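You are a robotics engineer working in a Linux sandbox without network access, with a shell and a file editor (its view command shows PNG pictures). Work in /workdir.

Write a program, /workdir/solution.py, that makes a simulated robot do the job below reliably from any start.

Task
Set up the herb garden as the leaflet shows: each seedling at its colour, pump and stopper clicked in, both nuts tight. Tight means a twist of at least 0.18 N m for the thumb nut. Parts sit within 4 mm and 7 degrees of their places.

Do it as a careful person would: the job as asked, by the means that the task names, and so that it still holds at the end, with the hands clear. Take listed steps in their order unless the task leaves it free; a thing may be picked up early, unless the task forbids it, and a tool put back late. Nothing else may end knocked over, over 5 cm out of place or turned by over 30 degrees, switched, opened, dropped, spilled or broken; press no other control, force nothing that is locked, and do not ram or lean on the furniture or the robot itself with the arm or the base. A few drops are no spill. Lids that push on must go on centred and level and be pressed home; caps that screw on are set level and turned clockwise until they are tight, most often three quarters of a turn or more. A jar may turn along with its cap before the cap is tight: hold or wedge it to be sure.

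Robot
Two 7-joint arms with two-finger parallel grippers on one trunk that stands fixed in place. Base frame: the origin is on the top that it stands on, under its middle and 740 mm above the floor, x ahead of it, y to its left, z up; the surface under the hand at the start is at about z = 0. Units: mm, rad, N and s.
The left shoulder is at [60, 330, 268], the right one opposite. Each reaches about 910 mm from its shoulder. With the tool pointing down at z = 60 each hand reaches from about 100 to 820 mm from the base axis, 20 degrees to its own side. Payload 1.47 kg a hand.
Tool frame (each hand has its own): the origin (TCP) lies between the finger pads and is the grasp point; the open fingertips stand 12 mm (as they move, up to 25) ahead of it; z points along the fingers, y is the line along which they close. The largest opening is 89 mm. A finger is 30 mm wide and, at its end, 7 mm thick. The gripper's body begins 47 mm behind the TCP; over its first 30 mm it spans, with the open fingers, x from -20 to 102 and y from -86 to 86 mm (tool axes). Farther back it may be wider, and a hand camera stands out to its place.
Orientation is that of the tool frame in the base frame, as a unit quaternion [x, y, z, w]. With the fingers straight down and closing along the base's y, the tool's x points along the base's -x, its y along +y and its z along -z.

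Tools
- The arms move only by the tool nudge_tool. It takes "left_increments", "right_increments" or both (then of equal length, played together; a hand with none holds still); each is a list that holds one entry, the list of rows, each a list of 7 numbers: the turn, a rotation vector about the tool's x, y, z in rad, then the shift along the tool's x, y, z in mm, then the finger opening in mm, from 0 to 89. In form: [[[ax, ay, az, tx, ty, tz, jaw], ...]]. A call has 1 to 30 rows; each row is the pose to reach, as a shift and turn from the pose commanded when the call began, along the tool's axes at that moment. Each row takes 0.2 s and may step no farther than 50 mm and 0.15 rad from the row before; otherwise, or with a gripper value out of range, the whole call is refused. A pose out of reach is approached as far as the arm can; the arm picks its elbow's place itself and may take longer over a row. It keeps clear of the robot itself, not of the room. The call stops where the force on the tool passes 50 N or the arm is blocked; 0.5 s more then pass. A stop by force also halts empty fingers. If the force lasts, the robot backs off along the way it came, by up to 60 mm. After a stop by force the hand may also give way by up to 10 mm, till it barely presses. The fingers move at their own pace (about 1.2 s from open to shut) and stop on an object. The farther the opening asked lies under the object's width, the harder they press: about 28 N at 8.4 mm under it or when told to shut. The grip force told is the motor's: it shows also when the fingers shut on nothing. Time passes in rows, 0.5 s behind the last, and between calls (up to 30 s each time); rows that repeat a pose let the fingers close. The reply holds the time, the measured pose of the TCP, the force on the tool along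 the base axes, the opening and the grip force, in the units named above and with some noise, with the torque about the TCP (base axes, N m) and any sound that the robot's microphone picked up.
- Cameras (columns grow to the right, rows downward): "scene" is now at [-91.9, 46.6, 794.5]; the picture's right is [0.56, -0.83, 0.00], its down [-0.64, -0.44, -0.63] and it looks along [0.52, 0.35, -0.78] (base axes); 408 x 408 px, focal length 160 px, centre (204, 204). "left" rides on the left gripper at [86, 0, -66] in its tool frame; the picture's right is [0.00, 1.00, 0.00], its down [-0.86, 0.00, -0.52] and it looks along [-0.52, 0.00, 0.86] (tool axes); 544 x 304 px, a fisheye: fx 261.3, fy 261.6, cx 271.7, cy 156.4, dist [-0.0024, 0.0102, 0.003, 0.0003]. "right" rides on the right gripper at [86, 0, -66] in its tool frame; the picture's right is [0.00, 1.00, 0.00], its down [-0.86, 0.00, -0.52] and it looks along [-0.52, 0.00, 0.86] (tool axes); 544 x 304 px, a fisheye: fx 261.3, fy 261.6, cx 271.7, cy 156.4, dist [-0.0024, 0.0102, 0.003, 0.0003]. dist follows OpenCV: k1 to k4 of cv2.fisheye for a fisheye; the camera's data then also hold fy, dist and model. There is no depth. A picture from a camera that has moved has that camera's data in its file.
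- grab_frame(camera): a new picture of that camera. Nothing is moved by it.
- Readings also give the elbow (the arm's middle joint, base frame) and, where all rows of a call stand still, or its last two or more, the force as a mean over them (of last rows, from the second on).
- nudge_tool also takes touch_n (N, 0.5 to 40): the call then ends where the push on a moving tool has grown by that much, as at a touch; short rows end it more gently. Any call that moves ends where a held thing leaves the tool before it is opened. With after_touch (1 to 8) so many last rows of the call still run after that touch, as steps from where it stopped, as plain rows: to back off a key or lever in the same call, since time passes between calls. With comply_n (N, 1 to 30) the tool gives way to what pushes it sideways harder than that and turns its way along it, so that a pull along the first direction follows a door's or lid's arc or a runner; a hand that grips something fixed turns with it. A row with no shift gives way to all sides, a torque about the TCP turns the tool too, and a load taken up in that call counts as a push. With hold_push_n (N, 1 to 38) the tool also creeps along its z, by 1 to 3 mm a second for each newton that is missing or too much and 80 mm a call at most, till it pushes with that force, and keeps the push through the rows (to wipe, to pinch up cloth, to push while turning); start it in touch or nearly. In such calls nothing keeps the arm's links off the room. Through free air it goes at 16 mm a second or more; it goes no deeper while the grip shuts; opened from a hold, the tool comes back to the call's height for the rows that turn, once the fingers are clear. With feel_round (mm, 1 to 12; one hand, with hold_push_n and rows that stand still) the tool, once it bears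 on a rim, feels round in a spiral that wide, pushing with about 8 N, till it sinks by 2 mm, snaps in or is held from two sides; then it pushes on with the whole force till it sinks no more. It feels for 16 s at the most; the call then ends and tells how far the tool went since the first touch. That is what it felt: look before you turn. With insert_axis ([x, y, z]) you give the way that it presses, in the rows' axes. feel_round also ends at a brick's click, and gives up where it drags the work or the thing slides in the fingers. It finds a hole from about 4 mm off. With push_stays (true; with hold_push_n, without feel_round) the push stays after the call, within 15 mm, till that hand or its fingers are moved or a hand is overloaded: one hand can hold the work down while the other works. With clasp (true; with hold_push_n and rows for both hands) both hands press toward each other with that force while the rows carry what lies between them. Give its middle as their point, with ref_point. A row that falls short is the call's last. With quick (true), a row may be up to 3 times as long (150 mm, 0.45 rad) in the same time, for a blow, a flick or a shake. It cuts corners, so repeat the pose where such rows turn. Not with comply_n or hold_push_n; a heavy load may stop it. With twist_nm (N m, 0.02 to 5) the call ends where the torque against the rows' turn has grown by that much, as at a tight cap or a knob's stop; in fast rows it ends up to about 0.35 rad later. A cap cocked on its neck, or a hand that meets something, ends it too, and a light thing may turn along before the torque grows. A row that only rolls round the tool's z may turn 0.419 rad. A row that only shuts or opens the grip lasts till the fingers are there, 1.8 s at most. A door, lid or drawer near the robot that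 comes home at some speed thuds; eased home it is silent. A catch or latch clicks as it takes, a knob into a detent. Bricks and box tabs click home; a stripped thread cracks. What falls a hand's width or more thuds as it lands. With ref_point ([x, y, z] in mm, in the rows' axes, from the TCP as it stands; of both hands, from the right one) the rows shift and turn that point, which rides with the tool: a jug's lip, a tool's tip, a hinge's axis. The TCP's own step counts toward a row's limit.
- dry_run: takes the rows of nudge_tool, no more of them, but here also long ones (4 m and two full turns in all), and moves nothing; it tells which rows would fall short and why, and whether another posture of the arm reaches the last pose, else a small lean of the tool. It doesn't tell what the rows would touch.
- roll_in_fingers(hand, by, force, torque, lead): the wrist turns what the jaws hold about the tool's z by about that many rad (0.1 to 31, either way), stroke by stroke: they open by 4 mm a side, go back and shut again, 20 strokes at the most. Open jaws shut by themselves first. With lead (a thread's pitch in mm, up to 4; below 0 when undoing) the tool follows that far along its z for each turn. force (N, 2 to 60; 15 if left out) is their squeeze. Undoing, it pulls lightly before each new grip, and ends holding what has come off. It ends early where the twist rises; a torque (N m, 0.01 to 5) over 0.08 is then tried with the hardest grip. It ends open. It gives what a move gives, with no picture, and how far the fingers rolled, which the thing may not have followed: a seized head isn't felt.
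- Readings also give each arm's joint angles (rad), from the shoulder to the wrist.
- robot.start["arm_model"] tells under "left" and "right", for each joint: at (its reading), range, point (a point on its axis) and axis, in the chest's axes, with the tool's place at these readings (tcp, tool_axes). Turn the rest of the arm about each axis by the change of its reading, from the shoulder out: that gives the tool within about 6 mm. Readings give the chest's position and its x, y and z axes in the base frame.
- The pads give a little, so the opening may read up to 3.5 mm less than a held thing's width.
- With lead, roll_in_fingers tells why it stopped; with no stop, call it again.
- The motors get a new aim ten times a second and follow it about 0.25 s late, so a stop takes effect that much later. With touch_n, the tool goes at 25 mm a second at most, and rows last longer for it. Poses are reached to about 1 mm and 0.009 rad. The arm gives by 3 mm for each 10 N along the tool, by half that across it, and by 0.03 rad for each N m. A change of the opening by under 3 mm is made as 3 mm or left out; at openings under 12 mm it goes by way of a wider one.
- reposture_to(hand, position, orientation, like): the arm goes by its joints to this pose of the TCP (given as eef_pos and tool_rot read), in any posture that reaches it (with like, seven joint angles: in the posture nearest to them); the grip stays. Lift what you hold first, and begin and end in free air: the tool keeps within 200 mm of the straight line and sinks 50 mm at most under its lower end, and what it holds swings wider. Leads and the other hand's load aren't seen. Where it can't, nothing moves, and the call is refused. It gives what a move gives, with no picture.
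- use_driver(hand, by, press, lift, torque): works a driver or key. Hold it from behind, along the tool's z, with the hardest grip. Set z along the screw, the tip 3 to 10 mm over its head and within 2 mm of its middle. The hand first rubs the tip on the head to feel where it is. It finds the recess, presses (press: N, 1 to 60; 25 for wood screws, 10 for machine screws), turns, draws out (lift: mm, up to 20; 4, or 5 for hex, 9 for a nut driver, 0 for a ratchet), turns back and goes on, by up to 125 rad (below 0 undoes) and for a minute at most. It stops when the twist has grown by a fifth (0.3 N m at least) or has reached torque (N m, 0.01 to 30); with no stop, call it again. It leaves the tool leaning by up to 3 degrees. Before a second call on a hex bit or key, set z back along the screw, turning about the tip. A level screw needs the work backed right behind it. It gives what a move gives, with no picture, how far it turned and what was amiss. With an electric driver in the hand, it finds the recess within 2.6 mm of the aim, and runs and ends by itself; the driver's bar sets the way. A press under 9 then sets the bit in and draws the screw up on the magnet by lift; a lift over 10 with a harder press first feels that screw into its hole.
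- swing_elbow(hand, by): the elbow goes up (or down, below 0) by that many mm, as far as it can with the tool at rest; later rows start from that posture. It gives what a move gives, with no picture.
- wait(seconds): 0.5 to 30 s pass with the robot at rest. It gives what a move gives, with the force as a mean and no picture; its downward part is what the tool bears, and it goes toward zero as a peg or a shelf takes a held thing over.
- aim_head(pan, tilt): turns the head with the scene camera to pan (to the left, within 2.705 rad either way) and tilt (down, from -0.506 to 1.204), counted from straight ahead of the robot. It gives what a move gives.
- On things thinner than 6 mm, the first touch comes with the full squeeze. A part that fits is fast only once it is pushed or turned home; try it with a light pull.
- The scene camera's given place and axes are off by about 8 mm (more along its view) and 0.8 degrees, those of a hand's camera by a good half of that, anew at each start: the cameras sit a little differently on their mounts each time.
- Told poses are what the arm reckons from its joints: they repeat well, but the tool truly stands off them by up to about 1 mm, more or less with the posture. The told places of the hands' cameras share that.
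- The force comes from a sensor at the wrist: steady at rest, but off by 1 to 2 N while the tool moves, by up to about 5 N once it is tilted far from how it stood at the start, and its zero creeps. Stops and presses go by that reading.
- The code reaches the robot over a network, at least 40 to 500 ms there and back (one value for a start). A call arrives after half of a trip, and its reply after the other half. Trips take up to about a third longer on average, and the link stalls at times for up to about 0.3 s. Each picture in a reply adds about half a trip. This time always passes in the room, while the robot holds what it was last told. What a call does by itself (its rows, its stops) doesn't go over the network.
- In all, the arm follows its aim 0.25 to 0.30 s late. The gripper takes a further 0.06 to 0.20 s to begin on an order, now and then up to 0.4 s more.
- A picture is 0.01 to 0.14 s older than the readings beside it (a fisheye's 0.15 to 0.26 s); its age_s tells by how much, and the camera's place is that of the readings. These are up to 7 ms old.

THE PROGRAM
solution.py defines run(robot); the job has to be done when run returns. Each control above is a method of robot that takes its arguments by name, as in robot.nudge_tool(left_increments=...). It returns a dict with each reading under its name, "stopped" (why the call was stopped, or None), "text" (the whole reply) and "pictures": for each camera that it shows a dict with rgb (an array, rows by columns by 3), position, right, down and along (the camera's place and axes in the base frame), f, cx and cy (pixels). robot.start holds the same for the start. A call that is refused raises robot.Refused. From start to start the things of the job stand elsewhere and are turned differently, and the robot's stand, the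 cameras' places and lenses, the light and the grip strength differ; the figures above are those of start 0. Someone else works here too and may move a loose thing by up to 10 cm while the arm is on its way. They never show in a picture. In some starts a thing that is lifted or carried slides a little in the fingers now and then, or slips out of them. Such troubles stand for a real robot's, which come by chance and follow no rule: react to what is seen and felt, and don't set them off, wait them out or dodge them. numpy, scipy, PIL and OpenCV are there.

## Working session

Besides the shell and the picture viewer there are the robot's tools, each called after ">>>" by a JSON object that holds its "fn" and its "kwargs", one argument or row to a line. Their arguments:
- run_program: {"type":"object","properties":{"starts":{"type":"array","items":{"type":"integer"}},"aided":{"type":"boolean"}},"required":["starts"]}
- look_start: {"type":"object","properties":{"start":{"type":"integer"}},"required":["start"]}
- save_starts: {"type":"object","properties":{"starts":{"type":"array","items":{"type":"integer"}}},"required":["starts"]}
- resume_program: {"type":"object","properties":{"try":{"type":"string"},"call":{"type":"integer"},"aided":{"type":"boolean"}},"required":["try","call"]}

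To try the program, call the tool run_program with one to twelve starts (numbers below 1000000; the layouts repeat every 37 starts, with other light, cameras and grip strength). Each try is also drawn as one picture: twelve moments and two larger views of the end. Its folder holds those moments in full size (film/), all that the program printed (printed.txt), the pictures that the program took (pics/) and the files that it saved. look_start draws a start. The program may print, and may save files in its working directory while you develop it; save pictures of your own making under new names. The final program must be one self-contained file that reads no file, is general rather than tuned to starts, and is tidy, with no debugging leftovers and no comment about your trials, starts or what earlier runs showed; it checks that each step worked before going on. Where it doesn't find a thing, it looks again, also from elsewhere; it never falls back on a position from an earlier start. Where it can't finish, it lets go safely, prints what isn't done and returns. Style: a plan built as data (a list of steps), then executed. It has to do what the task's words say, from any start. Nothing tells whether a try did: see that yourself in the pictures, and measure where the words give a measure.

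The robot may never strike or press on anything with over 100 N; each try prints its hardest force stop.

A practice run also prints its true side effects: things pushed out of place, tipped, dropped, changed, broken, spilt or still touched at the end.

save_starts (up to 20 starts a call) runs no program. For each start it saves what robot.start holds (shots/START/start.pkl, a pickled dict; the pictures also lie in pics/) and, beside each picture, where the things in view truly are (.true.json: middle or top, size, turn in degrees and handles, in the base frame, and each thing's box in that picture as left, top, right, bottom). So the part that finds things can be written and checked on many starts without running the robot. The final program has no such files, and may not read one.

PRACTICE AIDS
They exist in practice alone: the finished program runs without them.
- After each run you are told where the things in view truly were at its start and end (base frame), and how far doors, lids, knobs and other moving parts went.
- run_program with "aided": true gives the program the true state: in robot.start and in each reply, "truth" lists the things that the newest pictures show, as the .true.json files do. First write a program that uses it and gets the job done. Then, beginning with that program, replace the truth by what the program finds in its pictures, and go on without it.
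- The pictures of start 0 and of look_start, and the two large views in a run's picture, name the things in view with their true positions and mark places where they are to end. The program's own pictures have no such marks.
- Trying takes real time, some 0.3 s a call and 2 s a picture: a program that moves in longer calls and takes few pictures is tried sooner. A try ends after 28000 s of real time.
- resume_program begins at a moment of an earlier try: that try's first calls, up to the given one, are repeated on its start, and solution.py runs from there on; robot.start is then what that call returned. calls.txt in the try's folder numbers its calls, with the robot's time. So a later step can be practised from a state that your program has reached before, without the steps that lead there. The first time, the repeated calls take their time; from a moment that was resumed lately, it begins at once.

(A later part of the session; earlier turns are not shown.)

```bash
cd /workdir && cat src/c_vision.py src/d_finding.py
```

```text
# ---------------------------------------------------------------- pictures

def hues(colours):
    """Two coordinates of colour that do not change with brightness."""
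    logs = np.log(np.asarray(colours, np.float32) + 4)
    return np.stack([logs[..., 0] - logs[..., 1], logs[..., 2] - logs[..., 1]], -1)


def features(colours):
    colours = np.asarray(colours, np.float32)
    return np.concatenate([hues(colours), 0.25 * np.log(colours[..., 1:2] + 4)], -1)


class View:
    """A picture with its camera's pose. Colours are scaled so that the table has its nominal tone."""

    def __init__(self, picture, tool=None, opening=None, mount=None, gains=1.0):
        axes = np.array([picture["right"], picture["down"], picture["along"]]).T
        self.told = pose_of(picture["position"], Rotation.from_matrix(axes).as_matrix())
        self.mount = np.zeros(6) if mount is None else mount
        self.focal = np.array([picture["f"], picture.get("fy", picture["f"])])
        self.centre = np.array([picture["cx"], picture["cy"]])
        self.dist = np.array(picture["dist"]) if picture.get("model") == "fisheye" else None
        self.rgb = picture["rgb"].astype(np.float32) * np.float32(gains)
        self.size = np.array(self.rgb.shape[1::-1])
        self.tool = tool
        self.screens = [] if tool is None else [(finger_pieces(opening), tool)]

    @property
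    def pose(self):
        return displaced(self.told, self.mount)

    def project(self, points, pose=None):
        local = carry(inverse(self.pose if pose is None else pose), points)
        if self.dist is None:
            scale = 1 / np.maximum(local[..., 2], 1e-3)
        else:
            radius = np.maximum(np.hypot(local[..., 0], local[..., 1]), 1e-9)
            angle = np.arctan2(radius, local[..., 2])
            scale = angle * np.polyval([*self.dist[::-1], 1], angle * angle) / radius
        return self.centre + self.focal * local[..., :2] * scale[..., None]

    def rays(self, pixels):
        flat = (np.asarray(pixels, float) - self.centre) / self.focal
        radius = np.maximum(norm(flat), 1e-9)
        angle = np.arctan(radius) if self.dist is None else radius
        for _ in range(0 if self.dist is None else 5):
            angle = radius / np.polyval([*self.dist[::-1], 1], angle * angle)
        local = np.concatenate([flat * (np.sin(angle) / radius)[..., None], np.cos(angle)[..., None]], -1)
        return local @ self.pose[:3, :3].T

    def onto(self, pixels, height):
        """Where the rays through pixels meet a level plane."""
        rays, eye = self.rays(pixels), origin(self.pose)
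        return eye + rays * ((height - eye[2]) / np.minimum(rays[..., 2], -1e-3))[..., None]

    def holds(self, pixels, border=3):
        inside = np.all((pixels > border) & (pixels < self.size - 1 - border), -1)
        return inside if self.dist is None else inside & (norm(pixels - self.centre) < 272 - border)

    def indices(self, pixels):
        """The rows and columns nearest to pixels."""
        return tuple(np.moveaxis(np.clip(pixels + 0.5, 0, self.size - 1).astype(int), -1, 0)[::-1])

    def sample(self, pixels, image=None):
        image = self.rgb if image is None else image
        flat = np.float32(pixels).reshape(-1, 2)
        padded = np.zeros((-(-len(flat) // 1024) * 1024 or 1024, 2), np.float32)
        padded[:len(flat)] = flat
        values = cv2.remap(image, padded.reshape(-1, 1024, 2), None, cv2.INTER_LINEAR)
        return values.reshape(len(padded), -1)[:len(flat)].reshape(np.shape(pixels)[:-1] + image.shape[2:])

    def blurred(self):
        return cv2.GaussianBlur(self.rgb, (0, 0), 1.0)

    def tones(self):
        """For each pixel the index of its tone in SHADES, or -1 where it shows nothing of the room."""
        samples = features([shade for shades in SHADES.values() for shade in shades])
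        owners = np.repeat(np.arange(len(SHADES)), [len(shades) for shades in SHADES.values()])
        likeness = features(cv2.GaussianBlur(self.rgb, (0, 0), 0.7)) @ samples.T - 0.5 * np.sum(samples ** 2, 1)
        tones = owners[likeness.argmax(-1)].astype(np.int16)
        tones[~self.holds(np.indices(self.size).T, 0)] = -1
        for pieces, place in self.screens:
            tones[self.silhouette(pieces, place)] = -1
        return tones

    def showing(self, tone):
        return np.isin(self.tones, [list(SHADES).index(look) for look in LOOKS.get(tone, [tone])])

    def silhouette(self, pieces, pose):
        mask = np.zeros(self.rgb.shape[:2], np.uint8)
        for piece in pieces:
            points = carry(pose, np.linspace(piece.starts, piece.ends, 5).reshape(-1, 3))
            points = points[carry(inverse(self.pose), points)[:, 2] > 10]
            if len(points):
                cv2.fillConvexPoly(mask, cv2.convexHull(np.int32(self.project(points) + 0.5)), 1)
        return mask > 0

    def bareness(self, pieces, pose):
        """For each pixel that a model would fill: whether it shows the bare table instead."""
        filled = self.silhouette([piece for piece in pieces if piece.drawn and piece.tone != "mirror"], pose)
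        return self.showing("wood")[filled & (self.tones >= 0)]


def first_hits(pieces, eye, rays):
    """For each line eye + t * ray: the least t at which it meets the model, and the piece met."""
    nearest, which = np.full(len(rays), np.inf), np.full(len(rays), -1)
    holes = []
    for index, piece in reversed(list(enumerate(pieces))):
        enter, leave = piece.crossing(eye, rays)
        if piece.hollow:
            holes.append((enter, leave))
            continue
        for hole_enter, hole_leave in holes:
            enter = np.where((hole_enter <= enter + 1e-6) & (enter < hole_leave), hole_leave, enter)
        met = (enter < leave - 1e-6) & (leave > 0) & (enter < nearest)
        nearest[met], which[met], holes = enter[met], index, []
    return nearest, which


@functools.cache
def contrast(inside, outside):
    """How an edge between two tones shows: colour weights, then a mark for each tone that can only be its inside.

    The weights answer to the inside tone but hardly to shadows on the outside one. A mirror or a crease has none.
    """
    if "mirror" in (inside, outside) or inside == outside:
        return np.zeros(len(SHADES) + 4)
    own = [tone in LOOKS.get(inside, [inside]) and tone not in LOOKS.get(outside, [outside]) for tone in SHADES]
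    inside, outside = np.array(TONES[inside], float), np.array(TONES[outside], float)
    hue = inside - unit(outside) * (inside @ unit(outside))
    return np.r_[unit(hue if norm(hue) > 20 else hue + 0.15 * (inside - outside)), own, 0]


@dataclass
class Edges:
    """Points on a model's visible outlines (model frame), their directions and contrasts."""
    points: np.ndarray
    runs: np.ndarray
    contrasts: np.ndarray

    def seen(self, view, poses):
        """The points' pixels and the outlines' outward normals in the picture, for one pose or a list of them."""
        turns, shifts = np.swapaxes(poses[..., :3, :3], -1, -2), poses[..., None, :3, 3]
        pixels = view.project(self.points @ turns + shifts)
        run = unit(view.project((self.points + self.runs * 0.5) @ turns + shifts) - pixels)
        return pixels, np.stack([-run[..., 1], run[..., 0]], -1)

    def steps(self, view, pixels, normals, inside, outside):
        """The steps in colour across pixels (rows of one for each point) and how strongly they speak for the edges."""
        step, weights = inside - outside, self.contrasts[:, :3]
        drop = np.where(weights.any(1), np.sum(step * weights, -1), 0.6 * norm(step) - 3)
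        beyond = view.tones[view.indices(pixels + 2.5 * normals)]
        within = self.contrasts[:, 3:][np.arange(len(weights)), beyond]
        return drop, drop * (1 - 0.9 * within) / (0.6 * np.sqrt((inside + outside).mean(-1) / 2 + 20))


def visible_edges(pieces, pose, view, others=(), spacing=2.5):
    """The outlines of a model that a view shows against another tone. others holds (pieces, pose) of things around."""
    eye = carry(inverse(pose), origin(view.pose))
    found = []
    for index, piece in enumerate(pieces):
        if piece.drawn:
            step = max(norm(piece.corners.mean(0) - eye) / view.focal[0] * spacing, np.ptp(piece.corners, axis=0).max() / 70)
            points, runs = piece.outline(eye, step)
            found.append((points, runs, np.full(len(points), index)))
    points, runs, owner = (np.concatenate(column) for column in zip(*found))
    keep = view.holds(view.project(carry(pose, points)), 5)
    points, runs, owner = points[keep], runs[keep], owner[keep]
    rays = points - eye
    outward = unit(np.cross(rays, runs)) * norm(rays)[:, None] / view.focal[0]
    names = np.array([piece.tone for piece in pieces] + ["wood"], object)
    depth, outside = first_hits(pieces, eye, rays + outward * 1.2)
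    inside = first_hits(pieces, eye, rays - outward * 0.5)[1]
    keep, behind = (depth > 0.97) & (inside >= 0) & (names[inside] == names[owner]), names[outside]
    for other, place in [*view.screens, *others]:
        if other is not pieces:
            local = inverse(place) @ pose
            for side in (-2, 2):
                reach, met = first_hits(other, carry(local, eye), (rays + outward * side) @ local[:3, :3].T)
                keep &= reach > 0.985
            nearer = reach < depth
            depth[nearer], behind[nearer] = reach[nearer], [other[index].tone for index in met[nearer]]
    keep &= np.array([tone is not None and (tone != names[k] or pieces[k].crisp) for tone, k in zip(behind, owner)], bool)
    contrasts = [contrast(own, tone) for own, tone in zip(names[owner[keep]], behind[keep])]
    return Edges(points[keep], runs[keep], np.reshape(contrasts, (-1, len(SHADES) + 4)))


def trust_in(strength):
    return 1 - 1 / (1 + np.maximum(strength, 0) ** 2)


def find_edges(view, edges, pose, span):
    """Searches across each predicted edge: the pixel found, its normal and how much to trust it."""
    pixels, normals = edges.seen(view, pose)
    steps = np.arange(-span - 1.5, span + 1.6, 0.5)
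    sideways = np.stack([normals[:, 1], -normals[:, 0]], -1)
    line = pixels + steps[:, None, None] * normals
    colours = sum(view.sample(line + sideways * k) for k in (-1, 0, 1)) / 3
    colours = ndimage.gaussian_filter1d(colours, 1.0, axis=0, mode="nearest")
    drop, strength = edges.steps(view, line[2:-2], normals, colours[:-4], colours[4:])
    before, middle, after, steps = drop[:-2], drop[1:-1], drop[2:], steps[3:-3]
    peaks = np.where((middle >= before) & (middle > after), strength[1:-1], 0)
    best = np.argmax(peaks * np.exp(-0.5 * (steps[:, None] / span) ** 2), 0), np.arange(len(pixels))
    a, b, c = before[best], middle[best], after[best]
    offset = steps[best[0]] + np.clip(0.25 * (a - c) / np.minimum(a - 2 * b + c, -1e-6), -0.25, 0.25)
    return pixels + offset[:, None] * normals, normals, trust_in(peaks[best])


def sweep(pieces, pose, views, reach, others=(), about=None):
    """The pose with the strongest edges among many that lie within reach along and about the axes of about."""
    about = pose if about is None else about
    steps = (2 * (np.arange(1500)[:, None] * np.sqrt([2, 3, 5, 7, 11, 13]) + 0.5) % 2 - 1) * reach
    outlines = [(view, visible_edges(pieces, pose, view, others, 5.0)) for view in views]
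    for _ in range(2):
        moves = np.tile(np.eye(4), (len(steps), 1, 1))
        moves[:, :3, 3], moves[:, :3, :3] = steps[:, :3], Rotation.from_rotvec(steps[:, 3:]).as_matrix()
        poses, scores = about @ moves @ inverse(about) @ pose, np.zeros(len(steps))
        for view, edges in outlines:
            if len(edges.points):
                pixels, normals = edges.seen(view, poses)
                sides = (view.sample(pixels + normals * k, view.blurred) for k in (-1.5, 1.5))
                scores += trust_in(0.6 * edges.steps(view, pixels, normals, *sides)[1]).sum(1)
        order = np.argsort(-scores)
        steps = (steps[order[:6], None] + 0.15 * steps[:100]).reshape(-1, 6)
    return poses[order[0]]


@dataclass
class Fit:
    pose: np.ndarray
    quality: float
    count: int
    spread: np.ndarray


def fit_model(pieces, pose, views, freedom, spans=(6, 4, 2.5, 2), others=(), about=None, calibrate=None):
    """Moves a model till its outlines lie on the pictures' edges, searching the spans in pixels in turn.

    freedom is how far it may be off along and about the axes of the frame about (0: not at all).
    With calibrate, likewise for the camera, the views' common mount is corrected too.
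    """
    prior = np.concatenate([freedom, np.zeros(6) if calibrate is None else calibrate])
    free = np.flatnonzero(prior)
    state = np.concatenate([np.zeros(6), views[0].mount])
    about = pose if about is None else about
    offset = inverse(about) @ pose
    for span in spans:
        pose = displaced(about, state) @ offset
        matches = []
        for view in views:
            edges = visible_edges(pieces, pose, view, others)
            if len(edges.points):
                matches.append((view, edges.points, *find_edges(view, edges, pose, span)))
        if sum(len(match[1]) for match in matches) < 8:
            return Fit(pose, 0.0, 0, np.array(freedom, float))
        trust = np.concatenate([match[4] for match in matches])

        def misses(values):
            moved = displaced(about, values) @ offset
            return np.concatenate([
                np.sum((view.project(carry(moved, points), None if calibrate is None else displaced(view.told, values[6:]))
                        - found) * normals, 1) for view, points, found, normals, _ in matches])

        miss = misses(state)
        slopes = np.stack([(misses(state + np.eye(12)[k] * prior[k] * 0.01) - miss) * 100 for k in free], 1)
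        step = np.zeros(len(free))
        for width in np.geomspace(span, max(span / 4, 0.6), 6):
            weight = trust / (1 + ((miss + slopes @ step) / width) ** 2) ** 2
            information = slopes.T @ (slopes * weight[:, None]) + np.eye(len(free))
            step = -np.linalg.solve(information, slopes.T @ (weight * miss) + state[free] / prior[free])
        state[free] += step * prior[free]
        miss = miss + slopes @ step
        if calibrate is not None:
            views[0].mount[:] = state[6:]
    spread = np.zeros(12)
    spread[free] = np.sqrt(np.diag(np.linalg.inv(information))) * prior[free]
    return Fit(displaced(about, state) @ offset, float(np.mean(trust * np.exp(-0.5 * miss ** 2))), len(miss), spread[:6])
# ---------------------------------------------------------------- finding things

BY_THE_WALL = {"leaflet": 225, "carton": 100}


def white_balance(picture, before=None):
    """Gains that give the wooden table its nominal tone.

    The table is the warmest large area of a picture, or the area that the gains before would suit.
    """
    colours = cv2.blur(picture["rgb"].astype(np.float32), (3, 3)).reshape(-1, 3)
    colours = colours[colours[:, 1] > 25]
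    warmth = np.log((colours[:, 0] + 1) / (colours[:, 2] + 1))
    mode = np.percentile(warmth, 92) if before is None else np.log(before[2] / before[0] * WOOD[0] / WOOD[2])
    for _ in range(4):
        wood = np.abs(warmth - mode) < 0.15
        if wood.sum() < 3000:
            return np.ones(3) if before is None else before
        mode = np.median(warmth[wood])
    return WOOD / np.median(colours[wood], 0)


def level_grid(frame, xs, ys, cell):
    xs, ys = np.meshgrid(np.arange(*xs, cell), np.arange(*ys, cell), indexing="ij")
    return carry(frame, np.stack([xs, ys, np.zeros(xs.shape)], -1))


def find_wall(views):
    """The frame of the table's far edge, where the wall stands: x points into the wall."""
    grid = level_grid(np.eye(4), (-900, 1400), (-1400, 1400), 10.0)
    wooden = np.zeros(grid.shape[:2], bool)
    for view in views:
        pixels = view.project(grid)
        colours = view.sample(pixels, cv2.blur(view.rgb, (3, 3)))
        alike = (norm(hues(colours) - hues(WOOD)) < 0.11) & (colours[..., 1] > 40)
        wooden |= ndimage.binary_opening(alike & view.holds(pixels), iterations=2)
    patches, _ = ndimage.label(ndimage.binary_dilation(wooden, iterations=12))
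    points = grid[wooden & (patches == np.argmax(np.bincount(patches[wooden])))][::3]
    yaws = np.arange(-70, 70, 0.5) * DEG
    near, far = np.percentile(points[:, :2] @ [np.cos(yaws), np.sin(yaws)], [0.3, 99.7], axis=0)
    best = np.argmin(far - near)
    return spin(z=yaws[best]) @ shift(x=far[best])


class Chart:
    """What several views together say about a level grid of places."""

    def __init__(self, views, frame, xs, ys, cell):
        self.views, self.frame, self.cell = views, frame, cell
        self.grid = level_grid(frame, xs, ys, cell)
        self.claimed = [np.zeros(view.tones.shape, bool) for view in views]
        self.layer, self.evidence = functools.cache(self.layer), functools.cache(self.evidence)

    def claim(self, kind, pose):
        """Takes the pixels that a known thing explains out of the evidence."""
        for view, claimed in zip(self.views, self.claimed):
            covered = cv2.dilate(np.uint8(view.silhouette(kind.hull, pose)), np.ones((7, 7))) > 0
            for tone in {piece.tone for piece in kind.model if piece.tone}:
                claimed |= covered & view.showing(tone)
        self.evidence.cache_clear()

    def layer(self, height):
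        """For each view: the pixels of the places at a height and the weights of their votes."""
        points, layer = self.grid + height * UP, []
        for view in self.views:
            pixels = view.project(points)
            where = view.indices(pixels)
            nearness = np.minimum(450 / norm(points - origin(view.pose)), 2) ** 3
            layer.append((where, np.float32(nearness * view.holds(pixels, 1) * (view.tones[where] >= 0))))
        return layer

    def evidence(self, tone, height):
        """From 1 where the views agree on a tone at a height to -1 where they see the table."""
        votes, total = 0, 0.05
        for view, claimed, (pixels, weight) in zip(self.views, self.claimed, self.layer(height)):
            alike = cv2.dilate(np.uint8(view.showing(tone) & ~claimed), cv2.getStructuringElement(cv2.MORPH_ELLIPSE, (5, 5)))
            vote = np.where(alike, np.float32(1), -np.float32(view.showing("wood")))[pixels]
            votes, total = votes + weight * vote, total + weight * (0.25 + 0.75 * np.abs(vote))
        return votes / total

    def bare_spots(self):
        """Places on a coarse grid, as rows of x, y and the radius of bare table round them."""
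        votes = sum(weight * (view.showing("wood")[pixels] - 0.6) for view, (pixels, weight) in zip(self.views, self.layer(0)))
        radius = ndimage.distance_transform_edt(np.pad(ndimage.binary_closing(votes > 0.02), 1))[1:-1, 1:-1] * self.cell
        return np.dstack([self.grid[..., :2], radius])[::8, ::8].reshape(-1, 3)

    def stencil(self, corners, size, margin=0.0):
        stencil = np.zeros((size, size), np.uint8)
        outline = cv2.convexHull(np.int32((corners[:, 1::-1] / self.cell + size // 2) * 16))
        cv2.fillConvexPoly(stencil, outline, 255, shift=4)
        if margin:
            cv2.polylines(stencil, [outline], True, 255, round(2 * margin / self.cell), shift=4)
        return stencil.astype(np.float32)

    def scores(self, pieces):
        """How well the pieces would explain the views with their origin at each place."""
        def mean(evidence, stencil):
            return cv2.filter2D(evidence, -1, stencil / stencil.sum(), borderType=cv2.BORDER_CONSTANT)

        corners = np.vstack([piece.corners for piece in pieces])
        size = 2 * int((norm(corners[:, :2]).max() + 30) / self.cell) + 1
        marks = []
        for piece in pieces:
            low, high = piece.corners[:, 2].min(), piece.corners[:, 2].max()
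            if piece.tone not in (None, "shade", "soil", "mirror") and high - low < 55:
                stencil = self.stencil(piece.corners, size)
                marks.append((min(np.count_nonzero(stencil) * self.cell ** 2, 1200) ** 0.5,
                              self.evidence(piece.tone, 6 * round(max((low + high) / 2, high - 12) / 6)), stencil))
        inside = sum(weight * np.log(np.maximum(mean(evidence, stencil), 0) + 0.01) for weight, evidence, stencil in marks)
        rim = self.stencil(corners, size, 26) - self.stencil(corners, size, 12)
        return np.exp(inside / sum(mark[0] for mark in marks)) * ((1 - mean(marks[0][1], rim)) / 2) ** 3

    def peaks(self, kind, rest, yaws=None):
        """Likely poses of a kind of part that lies in the attitude rest, each with its score."""
        if yaws is None:
            yaws = headings(kind, rest, min(12 / kind.reach, 0.4))
        scores = np.array([self.scores([piece.placed(spin(z=yaw) @ rest) for piece in kind.model]) for yaw in yaws])
        best, turns = scores.max(0), heading(self.frame) + yaws[scores.argmax(0)]
        tops = (best == ndimage.maximum_filter(best, int(max(kind.reach, 30) / self.cell))) & (best > 0.04)
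        return [(score, standing(point, yaw) @ rest) for score, point, yaw in zip(best[tops], self.grid[tops], turns[tops])]


def headings(kind, pose, step):
    """Turns about the vertical that give all the different looks of a part in a pose."""
    sides = kind.sides if lean(pose) < 0.5 else 1
    return np.arange(0, 2 * np.pi / sides, step) if sides else np.zeros(1)


def measure(thing, views, slack, others=(), calibrate=None, turned=False):
    """Fits a resting thing to the views, starting up to slack mm off and, if turned, at any heading."""
    kind, middle = thing.kind, thing.middle
    rise, tilt = kind.play if thing.base is None and lean(thing.pose) < 0.5 else (0, 0)
    yaws = headings(kind, thing.pose, np.pi / 6 if kind.reach < 40 else np.pi)
    twist = min(slack / kind.reach, 0.3) if kind.sides or len(yaws) > 1 else 0
    freedom, about = np.array([slack, slack, rise, tilt, tilt, twist]), standing(middle)
    pixels = max(views[0].focal[0] * slack / min(norm(middle - origin(view.pose)) for view in views), 3)
    fits = []
    for yaw in yaws if turned else [0]:
        start = standing(middle, yaw) @ shift(*-middle) @ thing.pose
        starts = [(start, [*np.geomspace(pixels, 2, 2 + int(2 * np.log(pixels))), 2])]
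        if calibrate is None and len(views) < 4:
            starts.append((sweep(kind.model, start, views, freedom * (1, 1, 0, 0, 0, 1), others, about), (3, 2, 2)))
        fits += [fit_model(kind.model, pose, views, freedom, spans, others, standing(carry(pose, (0, 0, kind.height / 2))), calibrate)
                 for pose, spans in starts]
    for fit in fits:
        bare = np.concatenate([view.bareness(kind.model, fit.pose) for view in views])
        fit.quality *= np.clip((0.85 - bare.sum() / max(len(bare), 1)) / 0.3, 0, 1)
    return max(fits, key=lambda fit: fit.quality)


def search(chart, things, barred, trust):
    """Gives poses to the things that have none, as far as the chart shows them, and returns their scores.

    Nothing is looked for in the barred solids; trust weighs the places that are left.
    """
    taken, scores = list(barred), {}

    def claim(thing):
        chart.claim(thing.kind, thing.pose)
        taken.extend(piece.placed(shift(z=-thing.pose[2, 3]) @ thing.pose) for piece in thing.kind.hull)

    def possible(guess):
        if guess.name in BY_THE_WALL:
            return abs(carry(inverse(chart.frame), origin(guess.pose))[0] + BY_THE_WALL[guess.name]) < 70
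        return all(solid.distance(guess.middle * (1, 1, 0) + UP) > 8 for solid in taken)

    @functools.cache
    def fitted(guess):
        return measure(guess, chart.views, 25 if guess.name in BY_THE_WALL else 12 if guess.kind.reach > 40 else 6)

    for thing in things:
        if thing.pose is not None:
            claim(thing)
    for name, kind in KINDS.items():
        missing = [thing for thing in things if thing.name == name and thing.pose is None]
        if not missing:
            continue
        yaws = np.arange(-12, 13, 2) * DEG if name in BY_THE_WALL else None
        guesses = {Thing(name, pose): score for rest in [shift(z=kind.support), *map(kind.fallen, kind.tilts)]
                   for score, pose in chart.peaks(kind, rest, yaws) if score > 0.08 or name in BY_THE_WALL}
        hopes = {guess: score * trust(guess.middle) for guess, score in guesses.items()}
        for thing in missing:
            rivals = list(itertools.islice(filter(possible, sorted(hopes, key=hopes.get, reverse=True)), 3))
            if rivals:
                best = max((guess for guess in rivals if hopes[guess] > 0.4 * hopes[rivals[0]]),
                           key=lambda guess: hopes[guess] * (fitted(guess).quality + 0.1))
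                thing.pose, scores[thing] = fitted(best).pose, guesses[best]
                claim(thing)
    return scores
```

```bash
cd /workdir && cat dev/notes.py dev/quick.py dev/exp7.py dev/record.py tools/build.py tools/n.sh tools/fake.py tools/dev.py; cat /tmp/t.py; ls runs | tail -8; ls runs/018*
```

```text
_B=[]
def _f(v,n=1): return '['+' '.join(f'{x:.{n}f}' for x in v)+']'
def _d(a,b): return _f(carry(inverse(a),origin(b)))+_f(turn_between(a,b)/DEG)
_out=open('notes.txt','w')
def note(what,*a):
    L=_B[0].link; s=f'{L.calls:4d} {L.readings["time_s"]:5.0f} {what} '
    if what=='locate': s+=f'{a[0].name} q{a[1].quality:.2f} n{a[1].count} {_d(a[0].pose,a[1].pose)} at {_f(origin(a[1].pose))} sp{_f(a[1].spread*[1,1,1,57,57,57])}'
    elif what=='pick': g=a[0]; s+=f'{g.thing.name} {g.hand.side} c{g.cost:.1f} pitch {np.degrees(np.arccos(-g.grip[2,2].clip(-1,1))):.0f} at {_f(origin(g.thing.pose))}'
    elif what=='load': h,f=a; s+=f'{h.load.name} q{f.quality:.2f} n{f.count} {_d(h.pose@h.load_pose,f.pose)} sp{_f(f.spread*[1,1,1,57,57,57])}'
    elif a and isinstance(a[0],Hand):
        h=a[0]; s+=f'{h.side} p{_f(origin(h.pose))} F{_f(h.reading("contact_force"))} M{_f(h.reading("moment"),2)} w{h.width} g{h.reading("grip_force")}'+(f' off{_f(origin(h.pose)-origin(a[1]))}' if len(a)>1 else '')+' '+' '.join(map(str,a[2:]))
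    else: s+=' '.join(map(str,a))
    if what in('locate','load') and 'truth' in L.readings and (what=='load' or a[0].name!='stud'):
        t=a[0] if what=='locate' else a[0].load; P=a[1].pose if what=='locate' else a[0].pose@a[0].load_pose
        c=carry(P,(0,0,t.kind.height/2)); T=[x for x in L.readings['truth'] if t.name in x['name']]
        if T:
            x=min(T,key=lambda x:norm(x['centre']-c)); d=x['centre']-c
            if what=='load': d=P[:3,:3].T@d
            s=s.split(' sp[')[0]+f' T{_f(d)}t{x["tilt"]}'
    _out.write(s+'\n'); _out.flush()
_init=Bench.__init__
def _binit(self,robot): _init(self,robot); _B[:]=[self]
Bench.__init__=_binit
def extra(r): return {k:v for k,v in r.items() if not k.startswith(('left_','right_','chest','head','time_s','pictures','text','truth','stops so far')) and v}
import base64,time,traceback
def prepare(robot):
    b=Bench(robot); key=str((robot.start['left_eef_pos'],robot.start['right_eef_pos'],int(np.sum(robot.start['pictures']['scene']['rgb'])//2000000)))
    if key in CACHE:
        poses,mounts,spots=_pickle.loads(base64.b64decode(CACHE[key]))
        for t,p in zip(b.things,poses): t.pose=p
        for h,m in zip(b.hands,mounts): h.mount[:]=m
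        b.spots=spots.astype(float); b.unexplored=[]
    else:
        b.explore()
        open('cache.txt','w').write(repr(key)+':'+repr(base64.b64encode(_pickle.dumps(([t.pose for t in b.things],[h.mount for h in b.hands],b.spots.astype(np.float16)))))+',\n')
    return b
def run(robot):
    b=prepare(robot); w=Worker(b)
    for step in PLAN:
        note('STEP',step.part,round(time.process_time()))
        try: carry_out(w,step)
        except GiveUp as e:
            print('GAVE UP',e); break
    for h in b.hands: b.park(h)
import pickle as _pickle
class _Recorder:
    def __init__(self, robot):
        self._r, self.start, self.Refused, self.log, self.n = robot, robot.start, robot.Refused, [], 0
        self.log.append(('start', {}, robot.start))
    def __getattr__(self, name):
        def call(**kw):
            self.n += 1
            if self.n > 2000: raise SystemExit('budget')
            reply = getattr(self._r, name)(**kw)
            self.log.append((name, kw, reply))
            return reply
        return call
    def save(self):
        log = []
        for name, kw, reply in self.log:
            reply = dict(reply)
            reply['pictures'] = {c: {**p, 'rgb': cv2.imencode('.png', np.asarray(p['rgb'], np.uint8))[1].tobytes()} for c, p in reply.get('pictures', {}).items()}
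            log.append((name, kw, reply))
        _pickle.dump(log, open('log.pkl', 'wb'))
_run = run
def run(robot):
    np.set_printoptions(suppress=True, precision=2, linewidth=200)
    rec = _Recorder(robot)
    try: _run(rec)
    finally: rec.save()
import glob,sys
src='\n\n'.join(open(f).read().rstrip('\n')+'\n' for f in sorted(glob.glob('/workdir/src/*.py')))
for extra in [a for a in sys.argv[1:] if a!='fresh']:
    if extra.endswith('quick.py'): src+='\n\nCACHE={\n'+''.join(open(f).read() for f in sorted(glob.glob('/workdir/runs/*/cache.txt')) if f.split('/')[-2]>'018' and 'fresh' not in sys.argv)+'}\n'
    src+='\n\n'+open(extra).read()
open('/workdir/solution.py','w').write(src)
#!/bin/bash
# n.sh RUN [grep args]
r=$1; shift
sed -E "s/.(left|right) joints allow a turn about the tool's z of.: /T/; s/; the commanded pose is now the measured one//; s/ sp\[.*//; s/'stopped': 'stopped in row [0-9]+ \((left|right) hand\): //; s/'the (left|right) tool went since the first touch'/went/; s/it sank and bears again, or is held from two sides/SANK/; s/\[-?0.0 -?0.0 -?0.0\]//g" /workdir/runs/$r/notes.txt | cut -c1-210 | if [ $# -gt 0 ]; then grep "$@"; else cat; fi
# kinematic stand-in for the robot, for checking plans without the simulator
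class Fake:
    class Refused(Exception): pass
    def __init__(s,k):
        s.start=pickle.load(open(f'/workdir/shots/{k}/start.pkl','rb')); s.st={a:b for a,b in s.start.items()}; s.arm={h:Arm(s.start,h) for h in('left','right')}; s.rows=0
    def reply(s,**kw): return {**s.st,'stopped':None,'text':'',**kw}
    def nudge_tool(s,**kw):
        for h in s.arm:
            if h+'_increments' not in kw: continue
            rows=np.array(kw[h+'_increments'][0]); assert 1<=len(rows)<=30,len(rows)
            P=pose_of(s.st[h+'_eef_pos'],Rotation.from_quat(s.st[h+'_tool_rot']).as_matrix()); prev=P; q=np.array(s.st[h+'_joint angles'])
            for r in rows:
                N=displaced(P,np.r_[r[3:6],r[:3]]); assert norm(origin(N)-origin(prev))<50 and norm(turn_between(prev,N))<.15; prev=N
                q[0]+=q[2]*.1; q[2]*=.9
                q=s.arm[h].postures([N],q)[0][0]
            s.st.update({h+'_eef_pos':origin(N),h+'_tool_rot':Rotation.from_matrix(N[:3,:3]).as_quat(),h+'_joint angles':q,h+'_gripper_width':rows[-1,6]}); s.st['time_s']=round(s.st['time_s']+.2*len(rows)+.6,1)
        return s.reply()
    def grab_frame(s,camera): return s.reply()
    def swing_elbow(s,hand,by): return s.reply()
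    def reposture_to(s,hand,position,orientation,like):
        s.st.update({hand+'_eef_pos':position,hand+'_tool_rot':orientation,hand+'_joint angles':like}); s.st['time_s']+=2; return s.reply()
import glob,sys,pickle,json,os
for _f in sorted(glob.glob('/workdir/src/*.py')): exec(compile(open(_f).read(),_f,'exec'))
np.set_printoptions(suppress=True,precision=2,linewidth=200)
CAM_AT=None
def loadpic(path):
    p=json.load(open(path[:-4]+'.json')); p['rgb']=cv2.imread(path)[...,::-1].copy(); return p
def mount_of():
    return pose_of((86,0,-66),np.array([[0,1,0],[-0.8559,0,-0.5171],[-0.5171,0,0.8559]]).T)
def loadview(path,mount,opening=89):
    p=loadpic(path); v=View(p,mount=mount); v.tool=v.told@inverse(mount_of()); v.screens=[(finger_pieces(opening),v.tool)]; return v
def draw(view,items,scale=3,crop=True,gamma=0.7,others=(),pad=15):
    im=cv2.resize((255*(np.clip(view.rgb,0,255)/255)**gamma).astype(np.uint8)[...,::-1],None,fx=scale,fy=scale,interpolation=cv2.INTER_CUBIC); allp=[]
    for pieces,pose in items:
        e=visible_edges(pieces,pose,view,others)
        if not len(e.points): continue
        px,n=e.seen(view,pose); f,_,t=find_edges(view,e,pose,2); allp.append(px)
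        for a,b,w in zip(px,f,t):
            good=w*np.exp(-.5*norm(a-b)**2)>0.4
            cv2.circle(im,tuple(np.int32((a+0.5)*scale*16-8)),16,(255,255,0) if good else (0,0,255),-1,cv2.LINE_AA,4)
    if crop and allp:
        a=np.vstack(allp); lo=np.maximum(a.min(0)-pad,0)*scale; hi=(a.max(0)+pad)*scale
        im=im[int(lo[1]):int(hi[1]),int(lo[0]):int(hi[0])]
    return im
def sheet(ims,path='/workdir/pics/m.png',W=1800):
    rows=[];cur=[];w=0
    for im in ims:
        im=im[:,:W]
        if w+im.shape[1]>W: rows.append(cur);cur=[];w=0
        cur.append(im);w+=im.shape[1]+2
    rows.append(cur); out=[]
    for r in rows:
        H=max(i.shape[0] for i in r); x=np.hstack([np.pad(i,((0,H-i.shape[0]+2),(0,2),(0,0))) for i in r]); out.append(np.pad(x,((0,0),(0,max(0,W+4-x.shape[1])),(0,0)))[:,:W+4])
    cv2.imwrite(path,np.vstack(out))
def say(n,f): print(n,origin(f.pose),'yaw %.2f lean %.2f q %.2f n %d'%(heading(f.pose)/DEG,lean(f.pose)/DEG,f.quality,f.count),f.spread*[1,1,1,57,57,57])
def loadlog(run):
    log=pickle.load(open(f'/workdir/runs/{run}/log.pkl','rb'))
    for n,kw,r in log:
        for p in r['pictures'].values(): p['rgb']=cv2.imdecode(np.frombuffer(p['rgb'],np.uint8),1)
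    return log
def logviews(log):
    link=type('L',(),{})(); link.readings=dict(log[0][2]); hands={s:Hand(link,s) for s in('left','right')}; out=[]
    for i,(n,kw,r) in enumerate(log):
        link.readings.update(r)
        if n=='grab_frame' and kw['camera'] in hands:
            v=hands[kw['camera']].view(r['pictures'][kw['camera']]); v.side=kw['camera']; v.call=i; v.readings=dict(link.readings); out.append(v)
    return out
def show(v,gamma=.75): return (255*(np.clip(v.rgb,0,255)/255)**gamma).astype(np.uint8)[...,::-1].copy()
NAMES={'tank':'tank','planting deck':'deck','grow lamp':'lamp','post':'post','pump':'pump','stopper':'stopper','basket':'basket','nut':'nut','basil':'basil','thyme':'thyme','mint':'mint','sage':'sage'}
def truths(k):
    T_={}
    for f in glob.glob(f'/workdir/shots/{k%37}/pics/*.true.json'):
        j=json.load(open(f))
        for t in (j if isinstance(j,list) else j.get('things',[])): T_[t['name'],tuple(t['centre'])]=t
    out=[]
    for t in T_.values():
        for a,b in NAMES.items():
            if a in t['name']:
                c=np.array(t['centre']); P=standing(c,t['yaw']*DEG); h=KINDS[b].height
                if b=='pump' and t['tilt']>45: P=P@spin(y=-np.pi/2)
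                out.append((b,P@shift(z=-h/2),t))
    return out
def tri(*obs):
    A=np.zeros((3,3));b=np.zeros(3)
    for v,p in obs:
        r=v.rays(np.array(p,float)); M=np.eye(3)-np.outer(r,r); A+=M; b+=M@origin(v.pose)
    return np.linalg.solve(A,b)
def wallof(log):
    st=log[0][2]; p=st['pictures']; link=type('L',(),{})(); link.readings=dict(st)
    sc=View(p['scene'],gains=white_balance(p['scene']))
    return find_wall([sc]+[Hand(link,s).view(p[s]) for s in('left','right')]), sc.onto(sc.centre,0.)
def runviews(run):
    import base64
    log=loadlog(run); V=logviews(log); k=int(run.split('start')[1])
    f=[c for c in sorted(glob.glob(f'/workdir/runs/*_start{k}/cache.txt')) if c.split('/')[-2]<=run]
    if f:
        poses,mounts,spots=pickle.loads(base64.b64decode(list(eval('{'+open(f[-1]).read()+'}').values())[0]))
        for v in V: v.mount[:]=mounts[v.side=='right']
    return log,{v.call:v for v in V}
def crop(v,point,r=50,scale=3,gamma=.75):
    c=np.int32(v.project(np.array(point,float))); im=np.pad(show(v,gamma),((r,r),(r,r),(0,0))); c=np.clip(c,0,v.size-1)
    return cv2.resize(im[c[1]:c[1]+2*r,c[0]:c[0]+2*r],None,fx=scale,fy=scale,interpolation=cv2.INTER_CUBIC)
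def cached_bench(k):
    import base64
    exec(open('/workdir/tools/fake.py').read(),globals())
    f=sorted(glob.glob(f'/workdir/runs/*_start{k}/cache.txt'))[-1]
    poses,mounts,spots=pickle.loads(base64.b64decode(list(eval('{'+open(f).read()+'}').values())[0]))[:3]
    b=Bench(Fake(k%37)); b.unexplored=[]; b.spots=spots.astype(float)
    for t,p in zip(b.things,poses): t.pose=p
    return b
exec(open('/workdir/tools/dev.py').read()); exec(open('/workdir/tools/fake.py').read())
os.chdir('/tmp'); exec(open('/workdir/dev/notes.py').read()); import time,traceback
b=cached_bench(6)
Hand.look=lambda s:type('V',(),{'screens':[0],'mount':s.mount,'tool':s.pose})()
measure=lambda thing,*a,**k:Fit(thing.pose,1,1,np.zeros(6)); fit_model=lambda m,p,*a,**k:Fit(p,1,1,np.zeros(6)); Hand.holds=lambda s,k:True; sweep=lambda m,p,*a:p
Fake.roll_in_fingers=lambda s,**k:s.reply(stopped='the twist rose')
_r=Fake.reply; Fake.reply=lambda s,**k:_r(s,heard='snap',**k)
w=Worker(b)
for step in PLAN:
    t=time.time()
    carry_out(w,step)
    print(step.part,b.link.calls,b.link.readings['time_s'],round(time.time()-t,1))
016_start6
017_start2
017_start23
017_start6
018_start10
018_start15
018_start18
018_start6
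runs/018_start10:
cache.txt
calls.txt
film
film.png
log.pkl
notes.txt
pics
printed.txt
solution.py

runs/018_start15:
cache.txt
calls.txt
film
film.png
log.pkl
notes.txt
pics
printed.txt
solution.py

runs/018_start18:
cache.txt
calls.txt
film
film.png
log.pkl
notes.txt
pics
printed.txt
solution.py

runs/018_start6:
cache.txt
calls.txt
film
film.png
log.pkl
notes.txt
pics
printed.txt
solution.py
```

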